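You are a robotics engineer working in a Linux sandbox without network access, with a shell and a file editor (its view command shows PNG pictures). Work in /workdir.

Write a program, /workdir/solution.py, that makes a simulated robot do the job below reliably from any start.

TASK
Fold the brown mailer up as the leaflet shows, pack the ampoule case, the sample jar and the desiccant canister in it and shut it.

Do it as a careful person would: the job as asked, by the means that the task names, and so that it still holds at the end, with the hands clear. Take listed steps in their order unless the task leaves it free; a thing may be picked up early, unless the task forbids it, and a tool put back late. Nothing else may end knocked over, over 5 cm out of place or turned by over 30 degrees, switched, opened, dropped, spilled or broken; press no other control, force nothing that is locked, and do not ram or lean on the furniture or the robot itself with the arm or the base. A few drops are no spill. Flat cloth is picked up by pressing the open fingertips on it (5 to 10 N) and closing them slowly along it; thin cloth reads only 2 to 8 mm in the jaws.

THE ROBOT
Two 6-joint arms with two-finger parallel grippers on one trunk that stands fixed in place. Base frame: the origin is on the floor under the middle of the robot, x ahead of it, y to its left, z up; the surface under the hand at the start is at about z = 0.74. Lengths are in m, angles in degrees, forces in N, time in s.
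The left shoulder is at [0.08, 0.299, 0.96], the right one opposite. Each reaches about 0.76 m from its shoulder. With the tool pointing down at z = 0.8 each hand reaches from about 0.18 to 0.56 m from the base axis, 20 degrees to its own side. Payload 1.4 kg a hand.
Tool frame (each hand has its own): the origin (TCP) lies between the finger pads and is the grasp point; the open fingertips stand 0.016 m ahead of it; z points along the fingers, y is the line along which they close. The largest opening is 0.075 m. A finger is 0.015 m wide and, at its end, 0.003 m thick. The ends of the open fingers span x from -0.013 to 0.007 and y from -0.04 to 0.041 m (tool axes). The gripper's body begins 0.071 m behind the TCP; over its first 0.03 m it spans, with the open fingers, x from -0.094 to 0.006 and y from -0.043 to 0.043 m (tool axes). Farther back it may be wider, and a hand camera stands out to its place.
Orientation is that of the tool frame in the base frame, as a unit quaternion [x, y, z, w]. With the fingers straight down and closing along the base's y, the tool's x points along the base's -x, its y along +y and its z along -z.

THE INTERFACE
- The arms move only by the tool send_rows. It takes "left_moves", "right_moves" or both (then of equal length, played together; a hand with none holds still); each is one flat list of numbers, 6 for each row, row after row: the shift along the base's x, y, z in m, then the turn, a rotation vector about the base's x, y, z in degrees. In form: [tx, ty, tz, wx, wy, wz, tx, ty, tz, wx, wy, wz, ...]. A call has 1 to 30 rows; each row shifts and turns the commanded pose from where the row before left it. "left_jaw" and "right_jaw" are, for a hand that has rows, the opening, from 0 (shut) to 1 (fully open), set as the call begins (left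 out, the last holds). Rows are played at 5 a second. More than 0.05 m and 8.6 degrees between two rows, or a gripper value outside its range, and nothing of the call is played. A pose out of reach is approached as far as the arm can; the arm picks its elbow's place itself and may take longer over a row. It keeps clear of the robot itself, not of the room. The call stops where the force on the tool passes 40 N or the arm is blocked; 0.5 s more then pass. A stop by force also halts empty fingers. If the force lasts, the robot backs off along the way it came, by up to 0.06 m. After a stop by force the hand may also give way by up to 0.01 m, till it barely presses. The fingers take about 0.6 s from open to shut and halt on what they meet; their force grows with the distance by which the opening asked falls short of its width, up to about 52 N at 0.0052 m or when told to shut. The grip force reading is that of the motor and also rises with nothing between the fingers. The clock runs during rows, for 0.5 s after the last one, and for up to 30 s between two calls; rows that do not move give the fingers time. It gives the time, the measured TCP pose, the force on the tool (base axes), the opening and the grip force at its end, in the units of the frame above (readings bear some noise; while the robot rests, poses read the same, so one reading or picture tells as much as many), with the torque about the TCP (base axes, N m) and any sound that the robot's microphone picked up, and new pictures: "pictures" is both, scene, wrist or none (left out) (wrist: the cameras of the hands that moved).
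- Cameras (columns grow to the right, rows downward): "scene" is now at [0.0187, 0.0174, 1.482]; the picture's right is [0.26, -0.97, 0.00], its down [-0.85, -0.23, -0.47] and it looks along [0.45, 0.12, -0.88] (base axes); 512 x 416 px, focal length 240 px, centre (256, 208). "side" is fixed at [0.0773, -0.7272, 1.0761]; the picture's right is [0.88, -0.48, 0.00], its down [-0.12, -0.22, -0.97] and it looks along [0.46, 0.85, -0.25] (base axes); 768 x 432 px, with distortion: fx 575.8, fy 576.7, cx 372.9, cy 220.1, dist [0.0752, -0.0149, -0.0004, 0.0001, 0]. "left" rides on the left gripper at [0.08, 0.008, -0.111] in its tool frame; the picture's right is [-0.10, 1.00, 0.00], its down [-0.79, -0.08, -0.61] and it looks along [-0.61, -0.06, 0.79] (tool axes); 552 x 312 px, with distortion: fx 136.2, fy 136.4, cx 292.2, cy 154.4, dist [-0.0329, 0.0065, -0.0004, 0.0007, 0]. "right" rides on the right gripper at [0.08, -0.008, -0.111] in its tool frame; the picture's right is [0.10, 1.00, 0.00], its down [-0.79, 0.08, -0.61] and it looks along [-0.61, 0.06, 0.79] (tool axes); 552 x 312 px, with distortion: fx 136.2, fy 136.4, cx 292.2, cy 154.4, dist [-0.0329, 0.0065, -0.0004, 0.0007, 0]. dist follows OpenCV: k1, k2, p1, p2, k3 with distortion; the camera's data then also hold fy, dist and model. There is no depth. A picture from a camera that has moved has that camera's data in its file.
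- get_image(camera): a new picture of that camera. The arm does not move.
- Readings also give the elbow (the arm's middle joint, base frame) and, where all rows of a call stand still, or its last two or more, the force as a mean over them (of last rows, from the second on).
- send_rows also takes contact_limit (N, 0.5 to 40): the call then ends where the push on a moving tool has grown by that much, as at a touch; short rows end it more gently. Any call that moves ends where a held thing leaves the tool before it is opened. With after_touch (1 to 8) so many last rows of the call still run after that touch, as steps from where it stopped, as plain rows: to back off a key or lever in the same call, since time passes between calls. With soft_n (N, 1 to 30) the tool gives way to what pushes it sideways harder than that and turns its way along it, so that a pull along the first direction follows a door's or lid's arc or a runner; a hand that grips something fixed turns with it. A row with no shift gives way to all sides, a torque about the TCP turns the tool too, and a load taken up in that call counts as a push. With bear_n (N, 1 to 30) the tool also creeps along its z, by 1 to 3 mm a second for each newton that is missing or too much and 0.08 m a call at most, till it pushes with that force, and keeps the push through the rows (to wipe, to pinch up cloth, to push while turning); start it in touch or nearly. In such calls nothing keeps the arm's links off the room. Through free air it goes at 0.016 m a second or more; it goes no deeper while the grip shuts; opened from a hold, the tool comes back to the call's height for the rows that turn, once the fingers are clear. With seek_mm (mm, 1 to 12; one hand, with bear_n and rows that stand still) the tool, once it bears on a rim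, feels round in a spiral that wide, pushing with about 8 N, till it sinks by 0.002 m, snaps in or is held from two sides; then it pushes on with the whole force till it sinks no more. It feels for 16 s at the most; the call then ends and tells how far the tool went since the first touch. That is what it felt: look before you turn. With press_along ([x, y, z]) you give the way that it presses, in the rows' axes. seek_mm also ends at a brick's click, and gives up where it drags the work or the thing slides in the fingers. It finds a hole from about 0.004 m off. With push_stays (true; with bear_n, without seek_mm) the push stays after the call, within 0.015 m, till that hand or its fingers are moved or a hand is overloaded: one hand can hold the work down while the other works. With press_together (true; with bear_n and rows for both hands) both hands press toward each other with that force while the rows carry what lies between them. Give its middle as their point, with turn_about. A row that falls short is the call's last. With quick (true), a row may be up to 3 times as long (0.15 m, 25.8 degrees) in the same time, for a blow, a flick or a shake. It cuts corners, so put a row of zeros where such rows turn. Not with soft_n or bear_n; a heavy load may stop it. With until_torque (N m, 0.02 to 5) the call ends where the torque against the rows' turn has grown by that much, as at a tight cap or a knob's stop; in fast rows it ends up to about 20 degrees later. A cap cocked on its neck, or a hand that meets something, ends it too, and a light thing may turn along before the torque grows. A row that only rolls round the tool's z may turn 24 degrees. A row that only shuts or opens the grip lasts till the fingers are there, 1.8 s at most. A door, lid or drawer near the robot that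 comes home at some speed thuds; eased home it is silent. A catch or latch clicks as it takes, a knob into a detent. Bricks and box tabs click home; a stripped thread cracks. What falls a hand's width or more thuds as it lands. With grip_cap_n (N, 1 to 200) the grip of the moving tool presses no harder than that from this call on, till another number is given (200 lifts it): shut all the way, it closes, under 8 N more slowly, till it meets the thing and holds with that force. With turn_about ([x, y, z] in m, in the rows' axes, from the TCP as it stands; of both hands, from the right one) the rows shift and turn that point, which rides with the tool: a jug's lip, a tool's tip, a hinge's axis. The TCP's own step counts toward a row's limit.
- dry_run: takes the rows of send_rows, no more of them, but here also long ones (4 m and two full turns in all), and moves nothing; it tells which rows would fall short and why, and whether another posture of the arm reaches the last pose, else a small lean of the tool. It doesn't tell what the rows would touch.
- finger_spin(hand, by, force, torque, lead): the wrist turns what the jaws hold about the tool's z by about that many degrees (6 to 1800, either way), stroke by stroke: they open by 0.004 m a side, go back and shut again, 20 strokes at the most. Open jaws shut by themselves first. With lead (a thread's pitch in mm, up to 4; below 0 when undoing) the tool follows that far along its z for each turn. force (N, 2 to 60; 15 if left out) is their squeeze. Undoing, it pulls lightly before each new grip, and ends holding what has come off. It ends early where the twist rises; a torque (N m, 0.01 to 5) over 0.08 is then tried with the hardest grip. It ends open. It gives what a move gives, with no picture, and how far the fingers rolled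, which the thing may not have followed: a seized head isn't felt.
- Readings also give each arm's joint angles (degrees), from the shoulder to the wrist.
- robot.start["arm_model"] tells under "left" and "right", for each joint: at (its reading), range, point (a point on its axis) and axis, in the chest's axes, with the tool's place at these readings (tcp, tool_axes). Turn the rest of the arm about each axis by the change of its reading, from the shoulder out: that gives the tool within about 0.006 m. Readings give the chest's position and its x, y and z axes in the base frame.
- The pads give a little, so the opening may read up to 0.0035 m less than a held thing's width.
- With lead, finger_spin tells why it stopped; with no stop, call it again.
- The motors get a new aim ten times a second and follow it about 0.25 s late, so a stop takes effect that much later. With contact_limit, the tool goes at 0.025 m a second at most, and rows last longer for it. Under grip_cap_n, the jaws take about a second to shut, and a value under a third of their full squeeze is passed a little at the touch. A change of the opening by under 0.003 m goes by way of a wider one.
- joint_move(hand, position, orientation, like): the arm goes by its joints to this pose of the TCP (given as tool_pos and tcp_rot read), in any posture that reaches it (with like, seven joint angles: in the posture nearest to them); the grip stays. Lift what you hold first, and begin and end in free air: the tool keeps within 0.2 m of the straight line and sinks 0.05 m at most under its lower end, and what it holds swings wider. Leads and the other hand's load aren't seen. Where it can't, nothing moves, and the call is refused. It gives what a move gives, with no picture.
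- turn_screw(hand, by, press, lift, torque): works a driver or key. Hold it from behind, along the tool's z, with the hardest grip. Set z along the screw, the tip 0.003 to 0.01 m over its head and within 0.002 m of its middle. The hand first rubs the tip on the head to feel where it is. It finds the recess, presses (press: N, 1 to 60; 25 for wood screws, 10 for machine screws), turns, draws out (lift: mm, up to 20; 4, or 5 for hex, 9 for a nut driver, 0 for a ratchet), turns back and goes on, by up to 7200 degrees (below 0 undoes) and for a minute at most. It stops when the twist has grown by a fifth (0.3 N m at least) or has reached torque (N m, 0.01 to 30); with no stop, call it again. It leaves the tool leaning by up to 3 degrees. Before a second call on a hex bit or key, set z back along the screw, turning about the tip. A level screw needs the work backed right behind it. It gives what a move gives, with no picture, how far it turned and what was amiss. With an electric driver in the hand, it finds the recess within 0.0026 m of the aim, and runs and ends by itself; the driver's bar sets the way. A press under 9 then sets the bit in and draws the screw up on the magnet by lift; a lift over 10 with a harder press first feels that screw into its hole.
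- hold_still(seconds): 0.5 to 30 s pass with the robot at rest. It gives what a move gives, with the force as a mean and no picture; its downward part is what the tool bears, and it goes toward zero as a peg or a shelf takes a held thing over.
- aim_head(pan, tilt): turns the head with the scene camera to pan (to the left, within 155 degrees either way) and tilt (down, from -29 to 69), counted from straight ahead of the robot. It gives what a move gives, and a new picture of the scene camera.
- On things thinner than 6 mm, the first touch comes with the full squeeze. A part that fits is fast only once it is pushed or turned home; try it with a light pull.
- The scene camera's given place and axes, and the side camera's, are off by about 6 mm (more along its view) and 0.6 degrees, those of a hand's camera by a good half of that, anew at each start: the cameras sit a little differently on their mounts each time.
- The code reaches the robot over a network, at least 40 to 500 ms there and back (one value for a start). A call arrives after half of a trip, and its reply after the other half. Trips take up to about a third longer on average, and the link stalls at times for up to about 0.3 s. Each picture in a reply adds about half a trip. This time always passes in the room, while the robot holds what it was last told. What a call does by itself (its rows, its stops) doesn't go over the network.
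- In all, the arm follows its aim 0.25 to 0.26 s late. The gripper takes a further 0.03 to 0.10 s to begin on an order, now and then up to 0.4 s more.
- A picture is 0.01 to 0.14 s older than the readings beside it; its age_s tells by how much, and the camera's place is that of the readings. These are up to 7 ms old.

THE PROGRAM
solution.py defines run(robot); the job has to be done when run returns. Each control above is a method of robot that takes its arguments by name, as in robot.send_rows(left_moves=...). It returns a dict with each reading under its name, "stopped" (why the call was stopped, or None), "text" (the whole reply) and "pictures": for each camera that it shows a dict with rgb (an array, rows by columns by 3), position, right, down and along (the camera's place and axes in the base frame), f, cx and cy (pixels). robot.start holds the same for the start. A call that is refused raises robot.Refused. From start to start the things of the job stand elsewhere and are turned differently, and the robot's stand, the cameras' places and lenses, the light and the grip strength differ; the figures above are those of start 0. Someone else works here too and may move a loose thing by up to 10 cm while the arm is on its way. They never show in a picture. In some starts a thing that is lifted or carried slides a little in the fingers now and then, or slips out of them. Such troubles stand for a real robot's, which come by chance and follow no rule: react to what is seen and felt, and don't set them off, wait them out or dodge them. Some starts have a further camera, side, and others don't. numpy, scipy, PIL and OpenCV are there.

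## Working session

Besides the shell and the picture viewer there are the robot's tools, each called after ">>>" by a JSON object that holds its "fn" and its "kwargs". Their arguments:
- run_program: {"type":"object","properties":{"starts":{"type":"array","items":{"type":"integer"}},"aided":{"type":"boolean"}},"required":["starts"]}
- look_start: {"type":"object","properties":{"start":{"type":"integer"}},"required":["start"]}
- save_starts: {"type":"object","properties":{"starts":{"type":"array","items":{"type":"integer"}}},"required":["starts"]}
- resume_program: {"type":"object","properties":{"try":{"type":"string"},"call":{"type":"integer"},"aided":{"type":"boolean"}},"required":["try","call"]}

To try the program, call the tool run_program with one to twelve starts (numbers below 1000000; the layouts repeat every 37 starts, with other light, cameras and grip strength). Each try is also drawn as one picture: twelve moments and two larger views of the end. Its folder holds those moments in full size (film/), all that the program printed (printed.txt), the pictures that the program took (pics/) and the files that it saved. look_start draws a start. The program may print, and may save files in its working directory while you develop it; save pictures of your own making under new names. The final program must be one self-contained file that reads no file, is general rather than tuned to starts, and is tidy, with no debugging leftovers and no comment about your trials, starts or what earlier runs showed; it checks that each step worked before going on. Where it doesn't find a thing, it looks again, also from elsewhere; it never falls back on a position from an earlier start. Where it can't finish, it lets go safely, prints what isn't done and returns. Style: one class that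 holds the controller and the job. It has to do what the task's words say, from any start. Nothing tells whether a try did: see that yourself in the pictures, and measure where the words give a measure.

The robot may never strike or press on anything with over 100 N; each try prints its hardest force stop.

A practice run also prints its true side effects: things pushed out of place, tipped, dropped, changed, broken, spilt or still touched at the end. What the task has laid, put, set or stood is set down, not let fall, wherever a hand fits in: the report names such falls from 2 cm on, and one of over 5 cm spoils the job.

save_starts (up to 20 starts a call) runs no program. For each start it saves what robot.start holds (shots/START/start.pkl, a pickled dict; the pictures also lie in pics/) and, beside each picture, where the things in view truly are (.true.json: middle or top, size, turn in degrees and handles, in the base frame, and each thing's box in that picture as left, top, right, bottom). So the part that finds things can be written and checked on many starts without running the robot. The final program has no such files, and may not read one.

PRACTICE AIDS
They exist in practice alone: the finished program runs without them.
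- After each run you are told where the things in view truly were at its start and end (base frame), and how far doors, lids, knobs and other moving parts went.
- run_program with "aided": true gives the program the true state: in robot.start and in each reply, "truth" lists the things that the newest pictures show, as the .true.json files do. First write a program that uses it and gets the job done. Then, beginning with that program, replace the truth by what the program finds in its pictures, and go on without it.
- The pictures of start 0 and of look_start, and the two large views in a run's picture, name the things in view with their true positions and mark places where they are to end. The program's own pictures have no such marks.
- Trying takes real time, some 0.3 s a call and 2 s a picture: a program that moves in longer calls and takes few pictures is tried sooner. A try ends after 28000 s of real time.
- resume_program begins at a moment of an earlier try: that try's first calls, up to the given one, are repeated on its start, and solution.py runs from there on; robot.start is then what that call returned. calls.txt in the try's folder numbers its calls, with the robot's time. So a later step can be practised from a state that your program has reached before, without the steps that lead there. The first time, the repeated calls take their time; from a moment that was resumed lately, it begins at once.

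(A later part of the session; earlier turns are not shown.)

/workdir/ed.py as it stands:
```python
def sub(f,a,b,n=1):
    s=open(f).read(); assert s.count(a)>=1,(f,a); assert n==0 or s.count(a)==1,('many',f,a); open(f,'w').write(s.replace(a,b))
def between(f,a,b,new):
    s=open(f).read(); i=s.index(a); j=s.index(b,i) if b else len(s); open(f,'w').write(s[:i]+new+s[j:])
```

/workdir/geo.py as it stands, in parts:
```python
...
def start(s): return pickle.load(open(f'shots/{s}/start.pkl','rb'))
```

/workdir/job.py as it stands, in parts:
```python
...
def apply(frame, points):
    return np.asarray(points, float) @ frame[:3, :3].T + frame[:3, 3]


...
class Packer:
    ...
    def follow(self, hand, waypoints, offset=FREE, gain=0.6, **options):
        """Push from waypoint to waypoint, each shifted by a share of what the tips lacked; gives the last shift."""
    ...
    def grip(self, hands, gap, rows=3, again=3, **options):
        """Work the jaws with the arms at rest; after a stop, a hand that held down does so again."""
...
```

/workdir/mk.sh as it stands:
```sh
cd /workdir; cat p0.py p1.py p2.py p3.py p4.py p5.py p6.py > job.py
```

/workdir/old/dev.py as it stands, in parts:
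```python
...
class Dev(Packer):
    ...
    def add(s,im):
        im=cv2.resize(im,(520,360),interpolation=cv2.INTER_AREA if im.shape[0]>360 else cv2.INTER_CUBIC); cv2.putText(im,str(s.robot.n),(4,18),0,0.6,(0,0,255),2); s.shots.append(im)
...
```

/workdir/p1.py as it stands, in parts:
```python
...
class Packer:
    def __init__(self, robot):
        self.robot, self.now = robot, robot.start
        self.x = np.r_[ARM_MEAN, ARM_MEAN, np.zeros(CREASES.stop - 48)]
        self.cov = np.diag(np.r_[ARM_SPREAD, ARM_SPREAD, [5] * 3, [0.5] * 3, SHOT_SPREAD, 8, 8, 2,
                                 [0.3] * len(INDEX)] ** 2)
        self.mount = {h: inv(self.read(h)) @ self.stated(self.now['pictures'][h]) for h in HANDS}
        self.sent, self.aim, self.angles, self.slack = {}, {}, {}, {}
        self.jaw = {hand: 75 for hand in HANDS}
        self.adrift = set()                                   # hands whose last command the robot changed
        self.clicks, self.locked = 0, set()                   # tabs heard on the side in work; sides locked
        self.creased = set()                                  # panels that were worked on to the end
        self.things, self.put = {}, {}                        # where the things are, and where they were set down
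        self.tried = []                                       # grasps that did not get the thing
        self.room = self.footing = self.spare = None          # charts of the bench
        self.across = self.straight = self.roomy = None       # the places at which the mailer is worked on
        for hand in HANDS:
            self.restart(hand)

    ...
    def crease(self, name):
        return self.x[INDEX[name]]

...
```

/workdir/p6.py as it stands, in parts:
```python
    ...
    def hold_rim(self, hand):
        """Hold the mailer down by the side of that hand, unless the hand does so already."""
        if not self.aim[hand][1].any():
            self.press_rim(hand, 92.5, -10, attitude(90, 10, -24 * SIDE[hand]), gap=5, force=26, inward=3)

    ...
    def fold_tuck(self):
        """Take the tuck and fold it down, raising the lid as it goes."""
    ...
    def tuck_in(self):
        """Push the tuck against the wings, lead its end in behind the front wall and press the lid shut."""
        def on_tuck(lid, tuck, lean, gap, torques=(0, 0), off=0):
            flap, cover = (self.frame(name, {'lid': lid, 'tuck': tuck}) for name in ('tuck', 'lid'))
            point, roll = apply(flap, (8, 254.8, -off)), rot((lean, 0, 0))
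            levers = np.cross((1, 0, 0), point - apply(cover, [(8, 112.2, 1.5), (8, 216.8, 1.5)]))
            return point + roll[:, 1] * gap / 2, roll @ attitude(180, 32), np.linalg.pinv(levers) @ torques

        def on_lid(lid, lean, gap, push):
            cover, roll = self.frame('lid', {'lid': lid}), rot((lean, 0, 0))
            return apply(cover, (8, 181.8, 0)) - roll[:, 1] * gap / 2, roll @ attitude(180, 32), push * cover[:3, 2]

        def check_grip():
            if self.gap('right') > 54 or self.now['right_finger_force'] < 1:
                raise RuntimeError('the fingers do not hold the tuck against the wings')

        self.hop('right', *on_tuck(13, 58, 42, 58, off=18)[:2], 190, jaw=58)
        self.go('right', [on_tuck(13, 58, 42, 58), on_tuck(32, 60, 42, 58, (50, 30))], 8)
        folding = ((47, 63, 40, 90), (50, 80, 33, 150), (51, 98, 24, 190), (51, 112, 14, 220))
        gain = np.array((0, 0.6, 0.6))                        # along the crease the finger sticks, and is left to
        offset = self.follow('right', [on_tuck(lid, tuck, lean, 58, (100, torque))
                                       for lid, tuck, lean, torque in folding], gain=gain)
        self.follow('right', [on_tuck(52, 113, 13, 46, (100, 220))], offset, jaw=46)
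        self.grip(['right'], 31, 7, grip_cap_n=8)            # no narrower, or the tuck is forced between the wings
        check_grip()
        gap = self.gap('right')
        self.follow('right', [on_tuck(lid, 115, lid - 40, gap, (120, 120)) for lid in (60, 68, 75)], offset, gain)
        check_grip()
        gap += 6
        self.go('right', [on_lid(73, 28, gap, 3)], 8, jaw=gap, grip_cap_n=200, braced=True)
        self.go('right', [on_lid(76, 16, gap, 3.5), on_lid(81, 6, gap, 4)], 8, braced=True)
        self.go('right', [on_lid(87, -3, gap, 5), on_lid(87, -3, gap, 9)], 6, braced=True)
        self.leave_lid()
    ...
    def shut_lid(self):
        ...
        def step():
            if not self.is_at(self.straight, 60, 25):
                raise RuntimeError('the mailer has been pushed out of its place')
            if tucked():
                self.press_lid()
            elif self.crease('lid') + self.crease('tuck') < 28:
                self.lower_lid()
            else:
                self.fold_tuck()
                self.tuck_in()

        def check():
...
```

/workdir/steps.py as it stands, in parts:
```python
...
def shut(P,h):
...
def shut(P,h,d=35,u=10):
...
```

```bash
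cd /workdir; python - <<'E'
from ed import *
sub('p6.py','''        self.hop('right', *on_tuck(13, 58, 42, 58, off=18)[:2], 190, jaw=58)
        self.go('right', [on_tuck(13, 58, 42, 58), on_tuck(32, 60, 42, 58, (50, 30))], 8)
        folding = ((47, 63, 40, 90), (50, 80, 33, 150), (51, 98, 24, 190), (51, 112, 14, 220))
        gain = np.array((0, 0.6, 0.6))                        # along the crease the finger sticks, and is left to
        offset = self.follow('right', [on_tuck(lid, tuck, lean, 58, (100, torque))
                                       for lid, tuck, lean, torque in folding], gain=gain)
        self.follow('right', [on_tuck(52, 113, 13, 46, (100, 220))], offset, jaw=46)
        self.grip(['right'], 31, 7, grip_cap_n=8)            # no narrower, or the tuck is forced between the wings
''','''        out = 35 if 'tuck' in self.softened else 40.5         # on a softer tuck, the finger slips outward sooner
        self.hold_rim('left')
        self.hop('right', *on_tuck(13, 58, 42, 58, off=18)[:2], 190, jaw=58)
        self.go('right', [on_tuck(13, 58, 42, 58), on_tuck(32, 60, 42, 58, (50, 30))], 8)
        self.softened.add('tuck')
        offset, gain = FREE, np.array((0, 0.6, 0.6))          # along the crease the finger sticks, and is left to
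        for lid, tuck, lean, gap, torque in ((47, 63, 40, 58, 90), (50, 80, 33, 58, 150), (51, 98, 24, 58, 200),
                                             (52, 112, 16, 52, 245), (53, 113, 15, 46, 255)):
            offset = self.follow('right', [on_tuck(lid, tuck, lean, gap, (100, torque))], offset, gain, jaw=gap)
        self.grip(['right'], 29, 7, grip_cap_n=8)             # no narrower, or the tuck is forced between the wings
''')
sub('p6.py','apply(flap, (8, 254.8, -off))','apply(flap, (8, 216.8 + out, -off))')
sub('p6.py','''                self.fold_tuck()
                self.tuck_in()
''','''                if self.crease('lid') > 42 or self.crease('tuck') < 50:
                    self.fold_tuck()
                self.tuck_in()
''')
sub('p1.py','''        self.things, self.put''','''        self.softened = set()                                 # panels that were bent more often than planned
        self.things, self.put''')
E
grep -n "def tuck_in" -A48 p6.py
```

```text
508:    def tuck_in(self):
509-        """Push the tuck against the wings, lead its end in behind the front wall and press the lid shut."""
510-        def on_tuck(lid, tuck, lean, gap, torques=(0, 0), off=0):
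511-            flap, cover = (self.frame(name, {'lid': lid, 'tuck': tuck}) for name in ('tuck', 'lid'))
512-            point, roll = apply(flap, (8, 216.8 + out, -off)), rot((lean, 0, 0))
513-            levers = np.cross((1, 0, 0), point - apply(cover, [(8, 112.2, 1.5), (8, 216.8, 1.5)]))
514-            return point + roll[:, 1] * gap / 2, roll @ attitude(180, 32), np.linalg.pinv(levers) @ torques
515-
516-        def on_lid(lid, lean, gap, push):
517-            cover, roll = self.frame('lid', {'lid': lid}), rot((lean, 0, 0))
518-            return apply(cover, (8, 181.8, 0)) - roll[:, 1] * gap / 2, roll @ attitude(180, 32), push * cover[:3, 2]
519-
520-        def check_grip():
521-            if self.gap('right') > 54 or self.now['right_finger_force'] < 1:
522-                raise RuntimeError('the fingers do not hold the tuck against the wings')
523-
524-        out = 35 if 'tuck' in self.softened else 40.5         # on a softer tuck, the finger slips outward sooner
525-        self.hold_rim('left')
526-        self.hop('right', *on_tuck(13, 58, 42, 58, off=18)[:2], 190, jaw=58)
527-        self.go('right', [on_tuck(13, 58, 42, 58), on_tuck(32, 60, 42, 58, (50, 30))], 8)
528-        self.softened.add('tuck')
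529-        offset, gain = FREE, np.array((0, 0.6, 0.6))          # along the crease the finger sticks, and is left to
530-        for lid, tuck, lean, gap, torque in ((47, 63, 40, 58, 90), (50, 80, 33, 58, 150), (51, 98, 24, 58, 200),
531-                                             (52, 112, 16, 52, 245), (53, 113, 15, 46, 255)):
532-            offset = self.follow('right', [on_tuck(lid, tuck, lean, gap, (100, torque))], offset, gain, jaw=gap)
533-        self.grip(['right'], 29, 7, grip_cap_n=8)             # no narrower, or the tuck is forced between the wings
534-        check_grip()
535-        gap = self.gap('right')
536-        self.follow('right', [on_tuck(lid, 115, lid - 40, gap, (120, 120)) for lid in (60, 68, 75)], offset, gain)
537-        check_grip()
538-        gap += 6
539-        self.go('right', [on_lid(73, 28, gap, 3)], 8, jaw=gap, grip_cap_n=200, braced=True)
540-        self.go('right', [on_lid(76, 16, gap, 3.5), on_lid(81, 6, gap, 4)], 8, braced=True)
541-        self.go('right', [on_lid(87, -3, gap, 5), on_lid(87, -3, gap, 9)], 6, braced=True)
542-        self.leave_lid()
543-
544-    def press_lid(self):
545-        """Press home a lid whose tuck is behind the front wall."""
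546-        def on_lid(lid, push):
547-            cover = self.frame('lid', {'lid': lid})
548-            return apply(cover, (8, 190, -4)), attitude(180, 32), push * cover[:3, 2]
549-
550-        self.hold_rim('left')
551-        self.hop('right', *on_lid(self.crease('lid') - 15, 0)[:2], 140, jaw=0)
552-        self.go('right', [on_lid(self.crease('lid'), 0), on_lid(87, 5), on_lid(87, 10)], 6, braced=True)
553-        self.leave_lid()
554-
555-    def leave_lid(self):
556-        self.wait(12)
```

```bash
cd /workdir; python - <<'E'
from ed import *
sub('p1.py','''        self.softened = set()                                 # panels that were bent more often than planned
''','')
sub('p6.py','''        out = 35 if 'tuck' in self.softened else 40.5         # on a softer tuck, the finger slips outward sooner
''','')
sub('p6.py','''        self.softened.add('tuck')
''','')
sub('p6.py','''    def tuck_in(self):
        """Push the tuck against the wings, lead its end in behind the front wall and press the lid shut."""
''','''    def tuck_in(self, out):
        """Push the tuck, that far out, against the wings; lead it in behind the front wall and press the lid shut."""
''')
sub('p6.py','''            offset = self.follow('right', [on_tuck(lid, tuck, lean, gap, (100, torque))], offset, gain, jaw=gap)
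''','''            offset = self.follow('right', [on_tuck(lid, tuck, lean, gap, (100, torque))], offset, gain,
                                 jaw=gap, grip_cap_n=12)      # the other finger keeps the lid from springing back
''')
sub('p6.py','''                if self.crease('lid') > 42 or self.crease('tuck') < 50:
                    self.fold_tuck()
                self.tuck_in()
''','''                soft = 'tuck' in self.creased                 # then the finger slips toward its end sooner
                if self.crease('lid') > 42 or self.crease('tuck') < 50:
                    self.fold_tuck()
                self.tuck_in(35 if soft else 40.5)
''')
E
sh mk.sh; awk 'length>120' p?.py; cat > exp.py <<'E'
from dev import *
class Exp(Dev):
    only=None
    def grip(s,hands,gap,*a,**o):
        super().grip(hands,gap,*a,**o)
        if gap==29 and o.get('grip_cap_n')==8 and not s.__dict__.get('forced') and int(s.robot.start['left_tool_pos'][0]*1e4)%3:
            s.forced=1; raise RuntimeError('TEST')
RESUME=[]
E
```

```text
(no output)
```

>>> {"fn": "run_program", "kwargs": {"starts": [213,214,215,216,217,218,219,220,221,211,223,225], "aided": true}}

```text
start 213: the program ran to its end; ended at 1007 s after 416 calls; force stops 0; side effects: none; picture: runs/093_start213/film.png
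truly, at the start (base frame, m): brown mailer middle [0.459, 0.116, 0.741], turned -104.0 degrees; ampoule case middle [0.385, -0.161, 0.749], turned 13.0 degrees; brown mailer inside top [0.463, 0.115, 0.743], turned -104.0 degrees; sample jar middle [0.663, 0.323, 0.752], turned -152.0 degrees; desiccant canister middle [0.599, 0.393, 0.748], turned 129.0 degrees; brown mailer right front ear middle [0.353, 0.025, 0.741], turned to -0.0 degrees (shut 90.0, open 0.0); brown mailer right inner wall middle [0.415, -0.065, 0.741], turned to 0.0 degrees (shut 90.0, open 0.0); brown mailer right wall top middle [0.422, -0.034, 0.741], turned to 0.0 degrees (shut 90.0, open 0.0); brown mailer right outer wall middle [0.43, -0.003, 0.741], turned to -0.0 degrees (shut 90.0, open 0.0); brown mailer left front ear middle [0.406, 0.246, 0.741], turned to -0.0 degrees (shut 90.0, open 0.0); brown mailer front wall middle [0.378, 0.136, 0.741], turned to 0.0 degrees (shut 90.0, open 0.0); brown mailer right back ear middle [0.511, -0.013, 0.741], turned to 0.0 degrees (shut 90.0, open 0.0); brown mailer left outer wall middle [0.487, 0.235, 0.741], turned to -0.0 degrees (shut 90.0, open 0.0); brown mailer left wall top middle [0.495, 0.267, 0.741], turned to 0.0 degrees (shut 90.0, open 0.0); brown mailer left inner wall middle [0.503, 0.298, 0.741], turned to 0.0 degrees (shut 90.0, open 0.0); brown mailer back wall middle [0.54, 0.097, 0.741], turned to -0.0 degrees (shut 90.0, open 0.0)
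truly, at the end (base frame, m): brown mailer middle [0.437, 0.048, 0.741], turned -92.0 degrees; ampoule case middle [0.435, 0.013, 0.752], turned -3.0 degrees; brown mailer inside top [0.441, 0.048, 0.743], turned -92.0 degrees; sample jar middle [0.454, 0.085, 0.755], turned -154.0 degrees; desiccant canister middle [0.413, 0.061, 0.751], turned 119.0 degrees; brown mailer left wall top middle [0.441, 0.138, 0.8], turned to 86.9 degrees (shut 90.0, open 0.0); brown mailer left front ear middle [0.41, 0.139, 0.769], turned to 89.5 degrees (shut 90.0, open 0.0); brown mailer left outer wall middle [0.441, 0.141, 0.771], turned to 89.5 degrees (shut 90.0, open 0.0); brown mailer left inner wall middle [0.44, 0.134, 0.771], turned to 92.6 degrees (shut 90.0, open 0.0); brown mailer left lid wing middle [0.448, 0.126, 0.776], turned to 98.9 degrees (shut 90.0, open 0.0); brown mailer left back ear middle [0.474, 0.137, 0.771], turned to 89.5 degrees (shut 90.0, open 0.0); brown mailer lid middle [0.444, 0.048, 0.797], turned to 98.0 degrees (shut 90.0, open 0.0); hose plug middle [0.445, -0.445, 0.747], turned -180.0 degrees; brown mailer front wall middle [0.383, 0.05, 0.77], turned to 89.8 degrees (shut 90.0, open 0.0); hose plug middle [0.49, -0.405, 0.747], turned -180.0 degrees; brown mailer tuck flap middle [0.389, 0.05, 0.769], turned to 80.8 degrees (shut 90.0, open 0.0)
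truly, parts that move: brown mailer right front ear turns from 90 (shut) to 0 (open) degrees: -0 at the start, -76.2 to 154.8 on the way, 89.5 at the end; brown mailer right inner wall turns from 90 (shut) to 0 (open) degrees: 0 at the start, 0 to 111.3 on the way, 98.7 at the end; brown mailer right wall top turns from 90 (shut) to 0 (open) degrees: 0 at the start, -0.1 to 99.4 on the way, 80.5 at the end; brown mailer right outer wall turns from 90 (shut) to 0 (open) degrees: -0 at the start, -3.5 to 90.5 on the way, 89.6 at the end; brown mailer left front ear turns from 90 (shut) to 0 (open) degrees: -0 at the start, -76.2 to 163.4 on the way, 89.5 at the end; brown mailer front wall turns from 90 (shut) to 0 (open) degrees: 0 at the start, 0 to 160.3 on the way, 89.8 at the end; brown mailer right back ear turns from 90 (shut) to 0 (open) degrees: 0 at the start, -77.3 to 156.8 on the way, 89.4 at the end; brown mailer left outer wall turns from 90 (shut) to 0 (open) degrees: -0 at the start, -0 to 90.6 on the way, 89.5 at the end
Setback with shutting the lid: TEST
The mailer is folded, packed and shut.

start 214: the program ran to its end; ended at 1105 s after 440 calls; force stops 0; side effects: none; picture: runs/093_start214/film.png
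truly, at the start (base frame, m): brown mailer middle [0.451, 0.133, 0.741], turned -36.0 degrees; ampoule case middle [0.339, -0.115, 0.749], turned 124.0 degrees; brown mailer inside top [0.454, 0.137, 0.743], turned -36.0 degrees; sample jar middle [0.391, 0.38, 0.752], turned -20.0 degrees; desiccant canister middle [0.633, 0.386, 0.748], turned -139.0 degrees; brown mailer left front ear middle [0.311, 0.134, 0.741], turned to -0.0 degrees (shut 90.0, open 0.0); brown mailer front wall middle [0.403, 0.066, 0.741], turned to 0.0 degrees (shut 90.0, open 0.0); brown mailer left inner wall middle [0.3, 0.243, 0.741], turned to 0.0 degrees (shut 90.0, open 0.0); brown mailer left wall top middle [0.326, 0.224, 0.741], turned to 0.0 degrees (shut 90.0, open 0.0); brown mailer left outer wall middle [0.352, 0.205, 0.741], turned to -0.0 degrees (shut 90.0, open 0.0); brown mailer right front ear middle [0.496, 0.001, 0.741], turned to -0.0 degrees (shut 90.0, open 0.0); brown mailer left back ear middle [0.407, 0.266, 0.741], turned to 0.0 degrees (shut 90.0, open 0.0); brown mailer left lid wing middle [0.464, 0.328, 0.741], turned to 0.0 degrees (shut 90.0, open 0.0); brown mailer right outer wall middle [0.551, 0.062, 0.741], turned to -0.0 degrees (shut 90.0, open 0.0); brown mailer back wall middle [0.5, 0.201, 0.741], turned to -0.0 degrees (shut 90.0, open 0.0); brown mailer right wall top middle [0.577, 0.043, 0.741], turned to 0.0 degrees (shut 90.0, open 0.0)
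truly, at the end (base frame, m): brown mailer middle [0.448, 0.07, 0.741], turned -84.0 degrees; ampoule case middle [0.455, 0.027, 0.752], turned -174.0 degrees; brown mailer inside top [0.452, 0.071, 0.743], turned -84.0 degrees; sample jar middle [0.463, 0.109, 0.755], turned -28.0 degrees; desiccant canister middle [0.423, 0.079, 0.751], turned -111.0 degrees; brown mailer left wall top middle [0.439, 0.16, 0.8], turned to 81.5 degrees (shut 90.0, open 0.0); brown mailer left front ear middle [0.409, 0.157, 0.769], turned to 89.5 degrees (shut 90.0, open 0.0); brown mailer left outer wall middle [0.438, 0.163, 0.771], turned to 89.6 degrees (shut 90.0, open 0.0); brown mailer left inner wall middle [0.439, 0.156, 0.772], turned to 97.7 degrees (shut 90.0, open 0.0); brown mailer left lid wing middle [0.448, 0.149, 0.776], turned to 98.8 degrees (shut 90.0, open 0.0); hose plug middle [0.395, -0.395, 0.747], turned -180.0 degrees; hose plug middle [0.44, -0.355, 0.747], turned -180.0 degrees; brown mailer left back ear middle [0.472, 0.163, 0.772], turned to 89.7 degrees (shut 90.0, open 0.0); hose plug middle [0.35, -0.44, 0.747], turned -180.0 degrees; hose plug middle [0.305, -0.475, 0.747], turned -180.0 degrees; brown mailer lid middle [0.456, 0.071, 0.797], turned to 99.1 degrees (shut 90.0, open 0.0)
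truly, parts that move: brown mailer left front ear turns from 90 (shut) to 0 (open) degrees: -0 at the start, -77.2 to 165.5 on the way, 89.5 at the end; brown mailer front wall turns from 90 (shut) to 0 (open) degrees: 0 at the start, -0.2 to 160.6 on the way, 90 at the end; brown mailer left inner wall turns from 90 (shut) to 0 (open) degrees: 0 at the start, -0.1 to 110 on the way, 97.7 at the end; brown mailer left wall top turns from 90 (shut) to 0 (open) degrees: 0 at the start, -0.2 to 99.4 on the way, 81.5 at the end; brown mailer left outer wall turns from 90 (shut) to 0 (open) degrees: -0 at the start, -0 to 90.5 on the way, 89.6 at the end; brown mailer right front ear turns from 90 (shut) to 0 (open) degrees: -0 at the start, -77.2 to 152.5 on the way, 89.5 at the end; brown mailer left back ear turns from 90 (shut) to 0 (open) degrees: 0 at the start, -74.7 to 163.5 on the way, 89.7 at the end; brown mailer left lid wing turns from 90 (shut) to 0 (open) degrees: 0 at the start, 0 to 172 on the way, 98.8 at the end
Setback with packing the desiccant canister: the desiccant canister has moved
Setback with packing the desiccant canister: the desiccant canister is not where it was
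Setback with shutting the lid: TEST
The mailer is folded, packed and shut.

start 215: the program ran to its end; ended at 894 s after 393 calls; force stops 0; side effects: none; picture: runs/093_start215/film.png
truly, at the start (base frame, m): brown mailer middle [0.415, 0.216, 0.741], turned -168.0 degrees; ampoule case middle [0.411, -0.136, 0.749], turned 147.0 degrees; brown mailer inside top [0.416, 0.212, 0.743], turned -168.0 degrees; sample jar middle [0.489, 0.408, 0.752], turned 35.0 degrees; desiccant canister middle [0.306, 0.37, 0.748], turned -133.0 degrees; brown mailer right lid wing middle [0.347, 0.034, 0.741], turned to 0.0 degrees (shut 90.0, open 0.0); brown mailer right back ear middle [0.32, 0.114, 0.741], turned to 0.0 degrees (shut 90.0, open 0.0); brown mailer right front ear middle [0.288, 0.274, 0.741], turned to -0.0 degrees (shut 90.0, open 0.0); brown mailer front wall middle [0.399, 0.297, 0.741], turned to 0.0 degrees (shut 90.0, open 0.0); brown mailer right inner wall middle [0.232, 0.179, 0.741], turned to -0.0 degrees (shut 90.0, open 0.0); brown mailer right wall top middle [0.264, 0.185, 0.741], turned to -0.0 degrees (shut 90.0, open 0.0); brown mailer right outer wall middle [0.295, 0.192, 0.741], turned to -0.0 degrees (shut 90.0, open 0.0); brown mailer lid middle [0.448, 0.055, 0.741], turned to -0.0 degrees (shut 90.0, open 0.0); brown mailer back wall middle [0.432, 0.135, 0.741], turned to -0.0 degrees (shut 90.0, open 0.0); brown mailer tuck flap middle [0.464, -0.021, 0.741], turned to -0.0 degrees (shut 90.0, open 0.0); brown mailer left front ear middle [0.51, 0.319, 0.741], turned to -0.0 degrees (shut 90.0, open 0.0)
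truly, at the end (base frame, m): brown mailer middle [0.438, 0.043, 0.741], turned -84.0 degrees; ampoule case middle [0.441, 0.001, 0.752], turned -175.0 degrees; brown mailer inside top [0.442, 0.044, 0.743], turned -84.0 degrees; sample jar middle [0.453, 0.081, 0.755], turned 29.0 degrees; desiccant canister middle [0.418, 0.05, 0.751], turned -142.0 degrees; brown mailer left wall top middle [0.429, 0.133, 0.8], turned to 90.3 degrees (shut 90.0, open 0.0); brown mailer left front ear middle [0.399, 0.13, 0.769], turned to 89.5 degrees (shut 90.0, open 0.0); brown mailer left outer wall middle [0.429, 0.137, 0.771], turned to 89.5 degrees (shut 90.0, open 0.0); brown mailer left inner wall middle [0.43, 0.129, 0.771], turned to 89.0 degrees (shut 90.0, open 0.0); brown mailer left lid wing middle [0.438, 0.123, 0.776], turned to 98.3 degrees (shut 90.0, open 0.0); brown mailer left back ear middle [0.462, 0.136, 0.771], turned to 89.6 degrees (shut 90.0, open 0.0); hose plug middle [0.44, -0.405, 0.747], turned -180.0 degrees; hose plug middle [0.395, -0.445, 0.747], turned -180.0 degrees; hose plug middle [0.35, -0.49, 0.747], turned -180.0 degrees; brown mailer lid middle [0.446, 0.044, 0.797], turned to 98.1 degrees (shut 90.0, open 0.0); brown mailer right wall top middle [0.447, -0.046, 0.8], turned to 82.5 degrees (shut 90.0, open 0.0)
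truly, parts that move: brown mailer right lid wing turns from 90 (shut) to 0 (open) degrees: 0 at the start, 0 to 172 on the way, 97.5 at the end; brown mailer right back ear turns from 90 (shut) to 0 (open) degrees: 0 at the start, -77.3 to 166.9 on the way, 89.5 at the end; brown mailer right front ear turns from 90 (shut) to 0 (open) degrees: -0 at the start, -77.1 to 150.5 on the way, 89.5 at the end; brown mailer front wall turns from 90 (shut) to 0 (open) degrees: 0 at the start, 0 to 160.6 on the way, 90.1 at the end; brown mailer right inner wall turns from 90 (shut) to 0 (open) degrees: -0 at the start, -0 to 110.4 on the way, 96.7 at the end; brown mailer right wall top turns from 90 (shut) to 0 (open) degrees: -0 at the start, -0 to 99 on the way, 82.5 at the end; brown mailer right outer wall turns from 90 (shut) to 0 (open) degrees: -0 at the start, -0 to 90.5 on the way, 89.5 at the end; brown mailer lid turns from 90 (shut) to 0 (open) degrees: -0 at the start, -83.9 to 98.2 on the way, 98.1 at the end
Setback with the front wall: stopped in row 4 (right hand): the arm was blocked; the commanded pose is now the measured one
Setback with shutting the lid: TEST
The mailer is folded, packed and shut.

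start 216: the program ran to its end; ended at 903 s after 425 calls; force stops 1, the hardest at 40 N; side effects: none; picture: runs/093_start216/film.png
truly, at the start (base frame, m): brown mailer middle [0.365, 0.145, 0.741], turned -167.0 degrees; ampoule case middle [0.303, -0.233, 0.749], turned -13.0 degrees; brown mailer inside top [0.366, 0.141, 0.743], turned -167.0 degrees; sample jar middle [0.461, 0.448, 0.752], turned -136.0 degrees; desiccant canister middle [0.378, 0.324, 0.748], turned -98.0 degrees; hose plug middle [0.345, -0.445, 0.747], turned -180.0 degrees; hose plug middle [0.39, -0.405, 0.747], turned -180.0 degrees; hose plug middle [0.3, -0.49, 0.747], turned -180.0 degrees; brown mailer front wall middle [0.346, 0.226, 0.741], turned to 0.0 degrees (shut 90.0, open 0.0); brown mailer right front ear middle [0.236, 0.199, 0.741], turned to -0.0 degrees (shut 90.0, open 0.0); hose plug middle [0.255, -0.525, 0.747], turned -180.0 degrees; brown mailer right outer wall middle [0.245, 0.117, 0.741], turned to -0.0 degrees (shut 90.0, open 0.0); brown mailer right wall top middle [0.214, 0.11, 0.741], turned to -0.0 degrees (shut 90.0, open 0.0); brown mailer left front ear middle [0.457, 0.25, 0.741], turned to -0.0 degrees (shut 90.0, open 0.0); brown mailer right inner wall middle [0.183, 0.103, 0.741], turned to -0.0 degrees (shut 90.0, open 0.0); brown mailer left outer wall middle [0.484, 0.173, 0.741], turned to -0.0 degrees (shut 90.0, open 0.0)
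truly, at the end (base frame, m): brown mailer middle [0.44, 0.043, 0.741], turned -87.0 degrees; ampoule case middle [0.446, 0.002, 0.752], turned 3.0 degrees; brown mailer inside top [0.444, 0.043, 0.743], turned -87.0 degrees; sample jar middle [0.455, 0.076, 0.755], turned -122.0 degrees; desiccant canister middle [0.42, 0.048, 0.751], turned -99.0 degrees; brown mailer left wall top middle [0.435, 0.133, 0.8], turned to 83.0 degrees (shut 90.0, open 0.0); hose plug middle [0.39, -0.405, 0.747], turned -180.0 degrees; brown mailer left front ear middle [0.405, 0.131, 0.769], turned to 89.8 degrees (shut 90.0, open 0.0); brown mailer left outer wall middle [0.435, 0.136, 0.771], turned to 89.6 degrees (shut 90.0, open 0.0); brown mailer left lid wing middle [0.44, 0.123, 0.777], turned to 96.1 degrees (shut 90.0, open 0.0); brown mailer left inner wall middle [0.436, 0.129, 0.772], turned to 96.3 degrees (shut 90.0, open 0.0); hose plug middle [0.345, -0.445, 0.747], turned -180.0 degrees; brown mailer left back ear middle [0.467, 0.134, 0.77], turned to 89.8 degrees (shut 90.0, open 0.0); hose plug middle [0.3, -0.49, 0.747], turned -180.0 degrees; brown mailer right wall top middle [0.445, -0.047, 0.799], turned to 93.1 degrees (shut 90.0, open 0.0); brown mailer lid middle [0.444, 0.043, 0.798], turned to 93.9 degrees (shut 90.0, open 0.0)
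truly, parts that move: brown mailer front wall turns from 90 (shut) to 0 (open) degrees: 0 at the start, 0 to 159.6 on the way, 89.8 at the end; brown mailer right front ear turns from 90 (shut) to 0 (open) degrees: -0 at the start, -74 to 155.8 on the way, 89.5 at the end; brown mailer right outer wall turns from 90 (shut) to 0 (open) degrees: -0 at the start, -0 to 90.5 on the way, 89.5 at the end; brown mailer right wall top turns from 90 (shut) to 0 (open) degrees: -0 at the start, -5 to 99.4 on the way, 93.1 at the end; brown mailer left front ear turns from 90 (shut) to 0 (open) degrees: -0 at the start, -74 to 163.3 on the way, 89.8 at the end; brown mailer right inner wall turns from 90 (shut) to 0 (open) degrees: -0 at the start, -1.5 to 110.8 on the way, 86.2 at the end; brown mailer left outer wall turns from 90 (shut) to 0 (open) degrees: -0 at the start, -0 to 90.5 on the way, 89.6 at the end; brown mailer left wall top turns from 90 (shut) to 0 (open) degrees: 0 at the start, -0.1 to 99.4 on the way, 83 at the end
Setback with setting the ampoule case aside: the ampoule case has moved
Setback with the front wall: stopped in row 4 (right hand): the arm was blocked; the commanded pose is now the measured one
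Setback with shutting the lid: TEST
The mailer is folded, packed and shut.

start 217: the program ran to its end; ended at 875 s after 383 calls; force stops 0; side effects: none; picture: runs/093_start217/film.png
truly, at the start (base frame, m): brown mailer middle [0.421, 0.021, 0.741], turned -73.0 degrees; ampoule case middle [0.439, -0.334, 0.749], turned 146.0 degrees; brown mailer inside top [0.425, 0.022, 0.743], turned -73.0 degrees; sample jar middle [0.526, 0.402, 0.752], turned 171.0 degrees; desiccant canister middle [0.417, 0.345, 0.748], turned -171.0 degrees; brown mailer left inner wall middle [0.365, 0.199, 0.741], turned to 0.0 degrees (shut 90.0, open 0.0); brown mailer left wall top middle [0.375, 0.168, 0.741], turned to 0.0 degrees (shut 90.0, open 0.0); hose plug middle [0.4, -0.54, 0.747], turned -180.0 degrees; hose plug middle [0.445, -0.495, 0.747], turned -180.0 degrees; brown mailer left outer wall middle [0.384, 0.138, 0.741], turned to -0.0 degrees (shut 90.0, open 0.0); brown mailer left front ear middle [0.309, 0.105, 0.741], turned to -0.0 degrees (shut 90.0, open 0.0); hose plug middle [0.355, -0.575, 0.747], turned -180.0 degrees; hose plug middle [0.49, -0.455, 0.747], turned -180.0 degrees; brown mailer left back ear middle [0.465, 0.153, 0.741], turned to 0.0 degrees (shut 90.0, open 0.0); brown mailer front wall middle [0.342, -0.004, 0.741], turned to 0.0 degrees (shut 90.0, open 0.0); brown mailer left lid wing middle [0.548, 0.168, 0.741], turned to 0.0 degrees (shut 90.0, open 0.0)
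truly, at the end (base frame, m): brown mailer middle [0.452, 0.037, 0.741], turned -88.0 degrees; ampoule case middle [0.448, -0.008, 0.752], turned -178.0 degrees; brown mailer inside top [0.456, 0.037, 0.743], turned -88.0 degrees; sample jar middle [0.471, 0.075, 0.755], turned -166.0 degrees; desiccant canister middle [0.433, 0.046, 0.751], turned -174.0 degrees; brown mailer left wall top middle [0.449, 0.127, 0.8], turned to 82.6 degrees (shut 90.0, open 0.0); brown mailer left front ear middle [0.418, 0.125, 0.769], turned to 89.5 degrees (shut 90.0, open 0.0); brown mailer left outer wall middle [0.448, 0.13, 0.771], turned to 89.6 degrees (shut 90.0, open 0.0); brown mailer left inner wall middle [0.449, 0.123, 0.772], turned to 96.6 degrees (shut 90.0, open 0.0); brown mailer left lid wing middle [0.455, 0.116, 0.776], turned to 98.5 degrees (shut 90.0, open 0.0); brown mailer left back ear middle [0.481, 0.128, 0.771], turned to 89.6 degrees (shut 90.0, open 0.0); brown mailer right wall top middle [0.456, -0.054, 0.8], turned to 85.1 degrees (shut 90.0, open 0.0); brown mailer lid middle [0.458, 0.037, 0.797], turned to 96.6 degrees (shut 90.0, open 0.0); brown mailer right front ear middle [0.426, -0.055, 0.769], turned to 89.5 degrees (shut 90.0, open 0.0); hose plug middle [0.49, -0.455, 0.747], turned -180.0 degrees; hose plug middle [0.445, -0.495, 0.747], turned -180.0 degrees
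truly, parts that move: brown mailer left inner wall turns from 90 (shut) to 0 (open) degrees: 0 at the start, 0 to 109.6 on the way, 96.6 at the end; brown mailer left wall top turns from 90 (shut) to 0 (open) degrees: 0 at the start, -0.1 to 99.4 on the way, 82.6 at the end; brown mailer left outer wall turns from 90 (shut) to 0 (open) degrees: -0 at the start, -0 to 90.5 on the way, 89.6 at the end; brown mailer left front ear turns from 90 (shut) to 0 (open) degrees: -0 at the start, -77 to 159.4 on the way, 89.5 at the end; brown mailer left back ear turns from 90 (shut) to 0 (open) degrees: 0 at the start, -76.5 to 160.8 on the way, 89.6 at the end; brown mailer front wall turns from 90 (shut) to 0 (open) degrees: 0 at the start, 0 to 160.6 on the way, 89.8 at the end; brown mailer left lid wing turns from 90 (shut) to 0 (open) degrees: 0 at the start, 0 to 172 on the way, 98.5 at the end; brown mailer right front ear turns from 90 (shut) to 0 (open) degrees: -0 at the start, -77 to 151.3 on the way, 89.5 at the end
Setback with shutting the lid: TEST
The mailer is folded, packed and shut.

start 218: the program ran to its end; ended at 844 s after 371 calls; force stops 0; side effects: none; picture: runs/093_start218/film.png
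truly, at the start (base frame, m): brown mailer middle [0.373, 0.138, 0.741], turned -68.0 degrees; ampoule case middle [0.367, -0.258, 0.749], turned 146.0 degrees; brown mailer inside top [0.376, 0.14, 0.743], turned -68.0 degrees; sample jar middle [0.676, 0.322, 0.752], turned -11.0 degrees; desiccant canister middle [0.395, 0.37, 0.748], turned 23.0 degrees; brown mailer left inner wall middle [0.302, 0.311, 0.741], turned to 0.0 degrees (shut 90.0, open 0.0); brown mailer left wall top middle [0.314, 0.282, 0.741], turned to 0.0 degrees (shut 90.0, open 0.0); brown mailer left outer wall middle [0.326, 0.252, 0.741], turned to -0.0 degrees (shut 90.0, open 0.0); brown mailer right front ear middle [0.341, 0.002, 0.741], turned to -0.0 degrees (shut 90.0, open 0.0); brown mailer left back ear middle [0.405, 0.274, 0.741], turned to 0.0 degrees (shut 90.0, open 0.0); brown mailer left front ear middle [0.254, 0.212, 0.741], turned to -0.0 degrees (shut 90.0, open 0.0); brown mailer front wall middle [0.296, 0.107, 0.741], turned to 0.0 degrees (shut 90.0, open 0.0); brown mailer right outer wall middle [0.419, 0.025, 0.741], turned to -0.0 degrees (shut 90.0, open 0.0); brown mailer right wall top middle [0.432, -0.005, 0.741], turned to 0.0 degrees (shut 90.0, open 0.0); brown mailer left lid wing middle [0.486, 0.297, 0.741], turned to 0.0 degrees (shut 90.0, open 0.0); brown mailer right inner wall middle [0.444, -0.034, 0.741], turned to 0.0 degrees (shut 90.0, open 0.0)
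truly, at the end (base frame, m): brown mailer middle [0.444, 0.053, 0.741], turned -90.0 degrees; ampoule case middle [0.443, 0.012, 0.752], turned 180.0 degrees; brown mailer inside top [0.448, 0.053, 0.743], turned -90.0 degrees; sample jar middle [0.461, 0.087, 0.755], turned -11.0 degrees; desiccant canister middle [0.423, 0.065, 0.751], turned 12.0 degrees; brown mailer left wall top middle [0.444, 0.143, 0.799], turned to 90.5 degrees (shut 90.0, open 0.0); brown mailer left front ear middle [0.413, 0.143, 0.769], turned to 89.5 degrees (shut 90.0, open 0.0); brown mailer left outer wall middle [0.444, 0.146, 0.771], turned to 89.5 degrees (shut 90.0, open 0.0); brown mailer left inner wall middle [0.444, 0.139, 0.771], turned to 88.8 degrees (shut 90.0, open 0.0); brown mailer left lid wing middle [0.451, 0.132, 0.776], turned to 97.8 degrees (shut 90.0, open 0.0); brown mailer left back ear middle [0.477, 0.143, 0.771], turned to 89.6 degrees (shut 90.0, open 0.0); hose plug middle [0.44, -0.455, 0.747], turned -180.0 degrees; brown mailer lid middle [0.452, 0.053, 0.797], turned to 97.9 degrees (shut 90.0, open 0.0); brown mailer front wall middle [0.39, 0.052, 0.77], turned to 89.4 degrees (shut 90.0, open 0.0); hose plug middle [0.395, -0.495, 0.747], turned -180.0 degrees; brown mailer tuck flap middle [0.397, 0.052, 0.769], turned to 80.8 degrees (shut 90.0, open 0.0)
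truly, parts that move: brown mailer left inner wall turns from 90 (shut) to 0 (open) degrees: 0 at the start, 0 to 109.8 on the way, 88.8 at the end; brown mailer left wall top turns from 90 (shut) to 0 (open) degrees: 0 at the start, -0.2 to 99.4 on the way, 90.5 at the end; brown mailer left outer wall turns from 90 (shut) to 0 (open) degrees: -0 at the start, -0 to 90.5 on the way, 89.5 at the end; brown mailer right front ear turns from 90 (shut) to 0 (open) degrees: -0 at the start, -75.7 to 149 on the way, 89.5 at the end; brown mailer left back ear turns from 90 (shut) to 0 (open) degrees: 0 at the start, -77.5 to 160.2 on the way, 89.6 at the end; brown mailer left front ear turns from 90 (shut) to 0 (open) degrees: -0 at the start, -75.7 to 158.6 on the way, 89.5 at the end; brown mailer front wall turns from 90 (shut) to 0 (open) degrees: 0 at the start, 0 to 160.2 on the way, 89.4 at the end; brown mailer right outer wall turns from 90 (shut) to 0 (open) degrees: -0 at the start, -0 to 90.5 on the way, 89.6 at the end
The mailer is folded, packed and shut.

start 219: the program ran to its end; ended at 1065 s after 486 calls; force stops 0; side effects: none; picture: runs/093_start219/film.png
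truly, at the start (base frame, m): brown mailer middle [0.332, 0.165, 0.741], turned -83.0 degrees; ampoule case middle [0.403, -0.114, 0.749], turned -49.0 degrees; brown mailer inside top [0.336, 0.166, 0.743], turned -83.0 degrees; sample jar middle [0.537, 0.454, 0.752], turned 49.0 degrees; desiccant canister middle [0.498, 0.381, 0.748], turned 180.0 degrees; brown mailer right front ear middle [0.265, 0.043, 0.741], turned to -0.0 degrees (shut 90.0, open 0.0); brown mailer left inner wall middle [0.31, 0.35, 0.741], turned to 0.0 degrees (shut 90.0, open 0.0); brown mailer right wall top middle [0.351, 0.011, 0.741], turned to 0.0 degrees (shut 90.0, open 0.0); brown mailer right outer wall middle [0.347, 0.043, 0.741], turned to -0.0 degrees (shut 90.0, open 0.0); brown mailer right inner wall middle [0.354, -0.02, 0.741], turned to 0.0 degrees (shut 90.0, open 0.0); brown mailer left wall top middle [0.314, 0.319, 0.741], turned to 0.0 degrees (shut 90.0, open 0.0); brown mailer left outer wall middle [0.317, 0.287, 0.741], turned to -0.0 degrees (shut 90.0, open 0.0); brown mailer left back ear middle [0.399, 0.288, 0.741], turned to 0.0 degrees (shut 90.0, open 0.0); brown mailer front wall middle [0.25, 0.155, 0.741], turned to -0.0 degrees (shut 90.0, open 0.0); brown mailer right back ear middle [0.427, 0.062, 0.741], turned to 0.0 degrees (shut 90.0, open 0.0); brown mailer left front ear middle [0.237, 0.268, 0.741], turned to -0.0 degrees (shut 90.0, open 0.0)
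truly, at the end (base frame, m): brown mailer middle [0.395, -0.101, 0.741], turned -101.0 degrees; ampoule case middle [0.404, -0.143, 0.752], turned -13.0 degrees; brown mailer inside top [0.399, -0.102, 0.743], turned -101.0 degrees; sample jar middle [0.426, -0.067, 0.755], turned 46.0 degrees; desiccant canister middle [0.39, -0.088, 0.751], turned 156.0 degrees; brown mailer right lid wing middle [0.397, -0.182, 0.844], turned to 98.0 degrees (shut 90.0, open 0.0); brown mailer tuck flap middle [0.392, -0.101, 0.904], turned to 63.8 degrees (shut 90.0, open 0.0); brown mailer right wall top middle [0.377, -0.19, 0.799], turned to 90.8 degrees (shut 90.0, open 0.0); brown mailer lid middle [0.432, -0.109, 0.85], turned to 15.7 degrees (shut 90.0, open 0.0); brown mailer right outer wall middle [0.377, -0.193, 0.771], turned to 89.5 degrees (shut 90.0, open 0.0); brown mailer right front ear middle [0.348, -0.184, 0.769], turned to 89.5 degrees (shut 90.0, open 0.0); brown mailer right inner wall middle [0.378, -0.186, 0.771], turned to 88.5 degrees (shut 90.0, open 0.0); brown mailer right back ear middle [0.407, -0.195, 0.769], turned to 89.5 degrees (shut 90.0, open 0.0); hose plug middle [0.44, -0.405, 0.747], turned -180.0 degrees; hose plug middle [0.395, -0.445, 0.747], turned -180.0 degrees; brown mailer left lid wing middle [0.428, -0.027, 0.844], turned to 98.8 degrees (shut 90.0, open 0.0)
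truly, parts that move: brown mailer right front ear turns from 90 (shut) to 0 (open) degrees: -0 at the start, -74.9 to 149.1 on the way, 89.5 at the end; brown mailer left inner wall turns from 90 (shut) to 0 (open) degrees: 0 at the start, 0 to 110.6 on the way, 89.5 at the end; brown mailer right wall top turns from 90 (shut) to 0 (open) degrees: 0 at the start, 0 to 99.4 on the way, 90.8 at the end; brown mailer right outer wall turns from 90 (shut) to 0 (open) degrees: -0 at the start, -0 to 90.5 on the way, 89.5 at the end; brown mailer right inner wall turns from 90 (shut) to 0 (open) degrees: 0 at the start, 0 to 106.6 on the way, 88.5 at the end; brown mailer left wall top turns from 90 (shut) to 0 (open) degrees: 0 at the start, -0.3 to 99.3 on the way, 89.8 at the end; brown mailer left outer wall turns from 90 (shut) to 0 (open) degrees: -0 at the start, -0 to 90.5 on the way, 89.5 at the end; brown mailer left back ear turns from 90 (shut) to 0 (open) degrees: 0 at the start, -76 to 158.9 on the way, 89.9 at the end
Setback with shutting the lid: TEST
Setback with shutting the lid: the right hand has strayed from its way
Setback with shutting the lid: the right hand has strayed from its way
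Setback with shutting the lid: stopped in row 1 (right hand): the held thing left the tool; the commanded pose is now the measured one
Setback with shutting the lid: the mailer has been pushed out of its place
Setback with shutting the lid: the mailer has been pushed out of its place
Gave up: could not manage shutting the lid. Not done: shutting the lid.

start 220: the program ran to its end; ended at 1064 s after 430 calls; force stops 1, the hardest at 40 N; side effects: none; picture: runs/093_start220/film.png
truly, at the start (base frame, m): brown mailer middle [0.28, 0.069, 0.741], turned -74.0 degrees; ampoule case middle [0.251, -0.203, 0.749], turned 15.0 degrees; brown mailer inside top [0.284, 0.07, 0.743], turned -74.0 degrees; sample jar middle [0.439, 0.311, 0.752], turned 29.0 degrees; desiccant canister middle [0.316, 0.361, 0.748], turned 140.0 degrees; brown mailer left back ear middle [0.327, 0.201, 0.741], turned to 0.0 degrees (shut 90.0, open 0.0); brown mailer left wall top middle [0.237, 0.218, 0.741], turned to 0.0 degrees (shut 90.0, open 0.0); brown mailer left inner wall middle [0.228, 0.248, 0.741], turned to 0.0 degrees (shut 90.0, open 0.0); brown mailer left outer wall middle [0.246, 0.187, 0.741], turned to -0.0 degrees (shut 90.0, open 0.0); brown mailer left lid wing middle [0.41, 0.214, 0.741], turned to 0.0 degrees (shut 90.0, open 0.0); brown mailer right outer wall middle [0.314, -0.049, 0.741], turned to -0.0 degrees (shut 90.0, open 0.0); brown mailer right front ear middle [0.233, -0.063, 0.741], turned to -0.0 degrees (shut 90.0, open 0.0); brown mailer right wall top middle [0.323, -0.08, 0.741], turned to 0.0 degrees (shut 90.0, open 0.0); brown mailer right inner wall middle [0.332, -0.11, 0.741], turned to 0.0 degrees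 (shut 90.0, open 0.0); brown mailer front wall middle [0.2, 0.046, 0.741], turned to 0.0 degrees (shut 90.0, open 0.0); brown mailer left front ear middle [0.17, 0.155, 0.741], turned to -0.0 degrees (shut 90.0, open 0.0)
truly, at the end (base frame, m): brown mailer middle [0.431, 0.006, 0.741], turned -90.0 degrees; ampoule case middle [0.437, -0.034, 0.752], turned -1.0 degrees; brown mailer inside top [0.435, 0.006, 0.743], turned -90.0 degrees; sample jar middle [0.448, 0.042, 0.755], turned 31.0 degrees; desiccant canister middle [0.409, 0.016, 0.751], turned 128.0 degrees; hose plug middle [0.34, -0.405, 0.747], turned -180.0 degrees; brown mailer left wall top middle [0.431, 0.096, 0.8], turned to 80.6 degrees (shut 90.0, open 0.0); brown mailer right wall top middle [0.431, -0.084, 0.8], turned to 82.2 degrees (shut 90.0, open 0.0); hose plug middle [0.295, -0.445, 0.747], turned -180.0 degrees; brown mailer left front ear middle [0.401, 0.096, 0.769], turned to 90.0 degrees (shut 90.0, open 0.0); brown mailer left outer wall middle [0.431, 0.099, 0.771], turned to 89.6 degrees (shut 90.0, open 0.0); brown mailer left inner wall middle [0.431, 0.092, 0.772], turned to 98.6 degrees (shut 90.0, open 0.0); brown mailer right front ear middle [0.401, -0.084, 0.769], turned to 89.5 degrees (shut 90.0, open 0.0); brown mailer left lid wing middle [0.438, 0.085, 0.776], turned to 98.4 degrees (shut 90.0, open 0.0); brown mailer right outer wall middle [0.431, -0.088, 0.771], turned to 89.6 degrees (shut 90.0, open 0.0); brown mailer right inner wall middle [0.431, -0.081, 0.772], turned to 97.0 degrees (shut 90.0, open 0.0)
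truly, parts that move: brown mailer left back ear turns from 90 (shut) to 0 (open) degrees: 0 at the start, -77 to 160.9 on the way, 89.8 at the end; brown mailer left wall top turns from 90 (shut) to 0 (open) degrees: 0 at the start, -0.7 to 99.4 on the way, 80.6 at the end; brown mailer left inner wall turns from 90 (shut) to 0 (open) degrees: 0 at the start, -0.4 to 110.5 on the way, 98.6 at the end; brown mailer left outer wall turns from 90 (shut) to 0 (open) degrees: -0 at the start, -0 to 90.5 on the way, 89.6 at the end; brown mailer left lid wing turns from 90 (shut) to 0 (open) degrees: 0 at the start, 0 to 172 on the way, 98.4 at the end; brown mailer right outer wall turns from 90 (shut) to 0 (open) degrees: -0 at the start, -6.1 to 90.5 on the way, 89.6 at the end; brown mailer right front ear turns from 90 (shut) to 0 (open) degrees: -0 at the start, -77.6 to 158.9 on the way, 89.5 at the end; brown mailer right wall top turns from 90 (shut) to 0 (open) degrees: 0 at the start, -4 to 99.1 on the way, 82.2 at the end
Setback with shutting the lid: TEST
The mailer is folded, packed and shut.

start 221: the program ran to its end; ended at 864 s after 380 calls; force stops 0; side effects: none; picture: runs/093_start221/film.png
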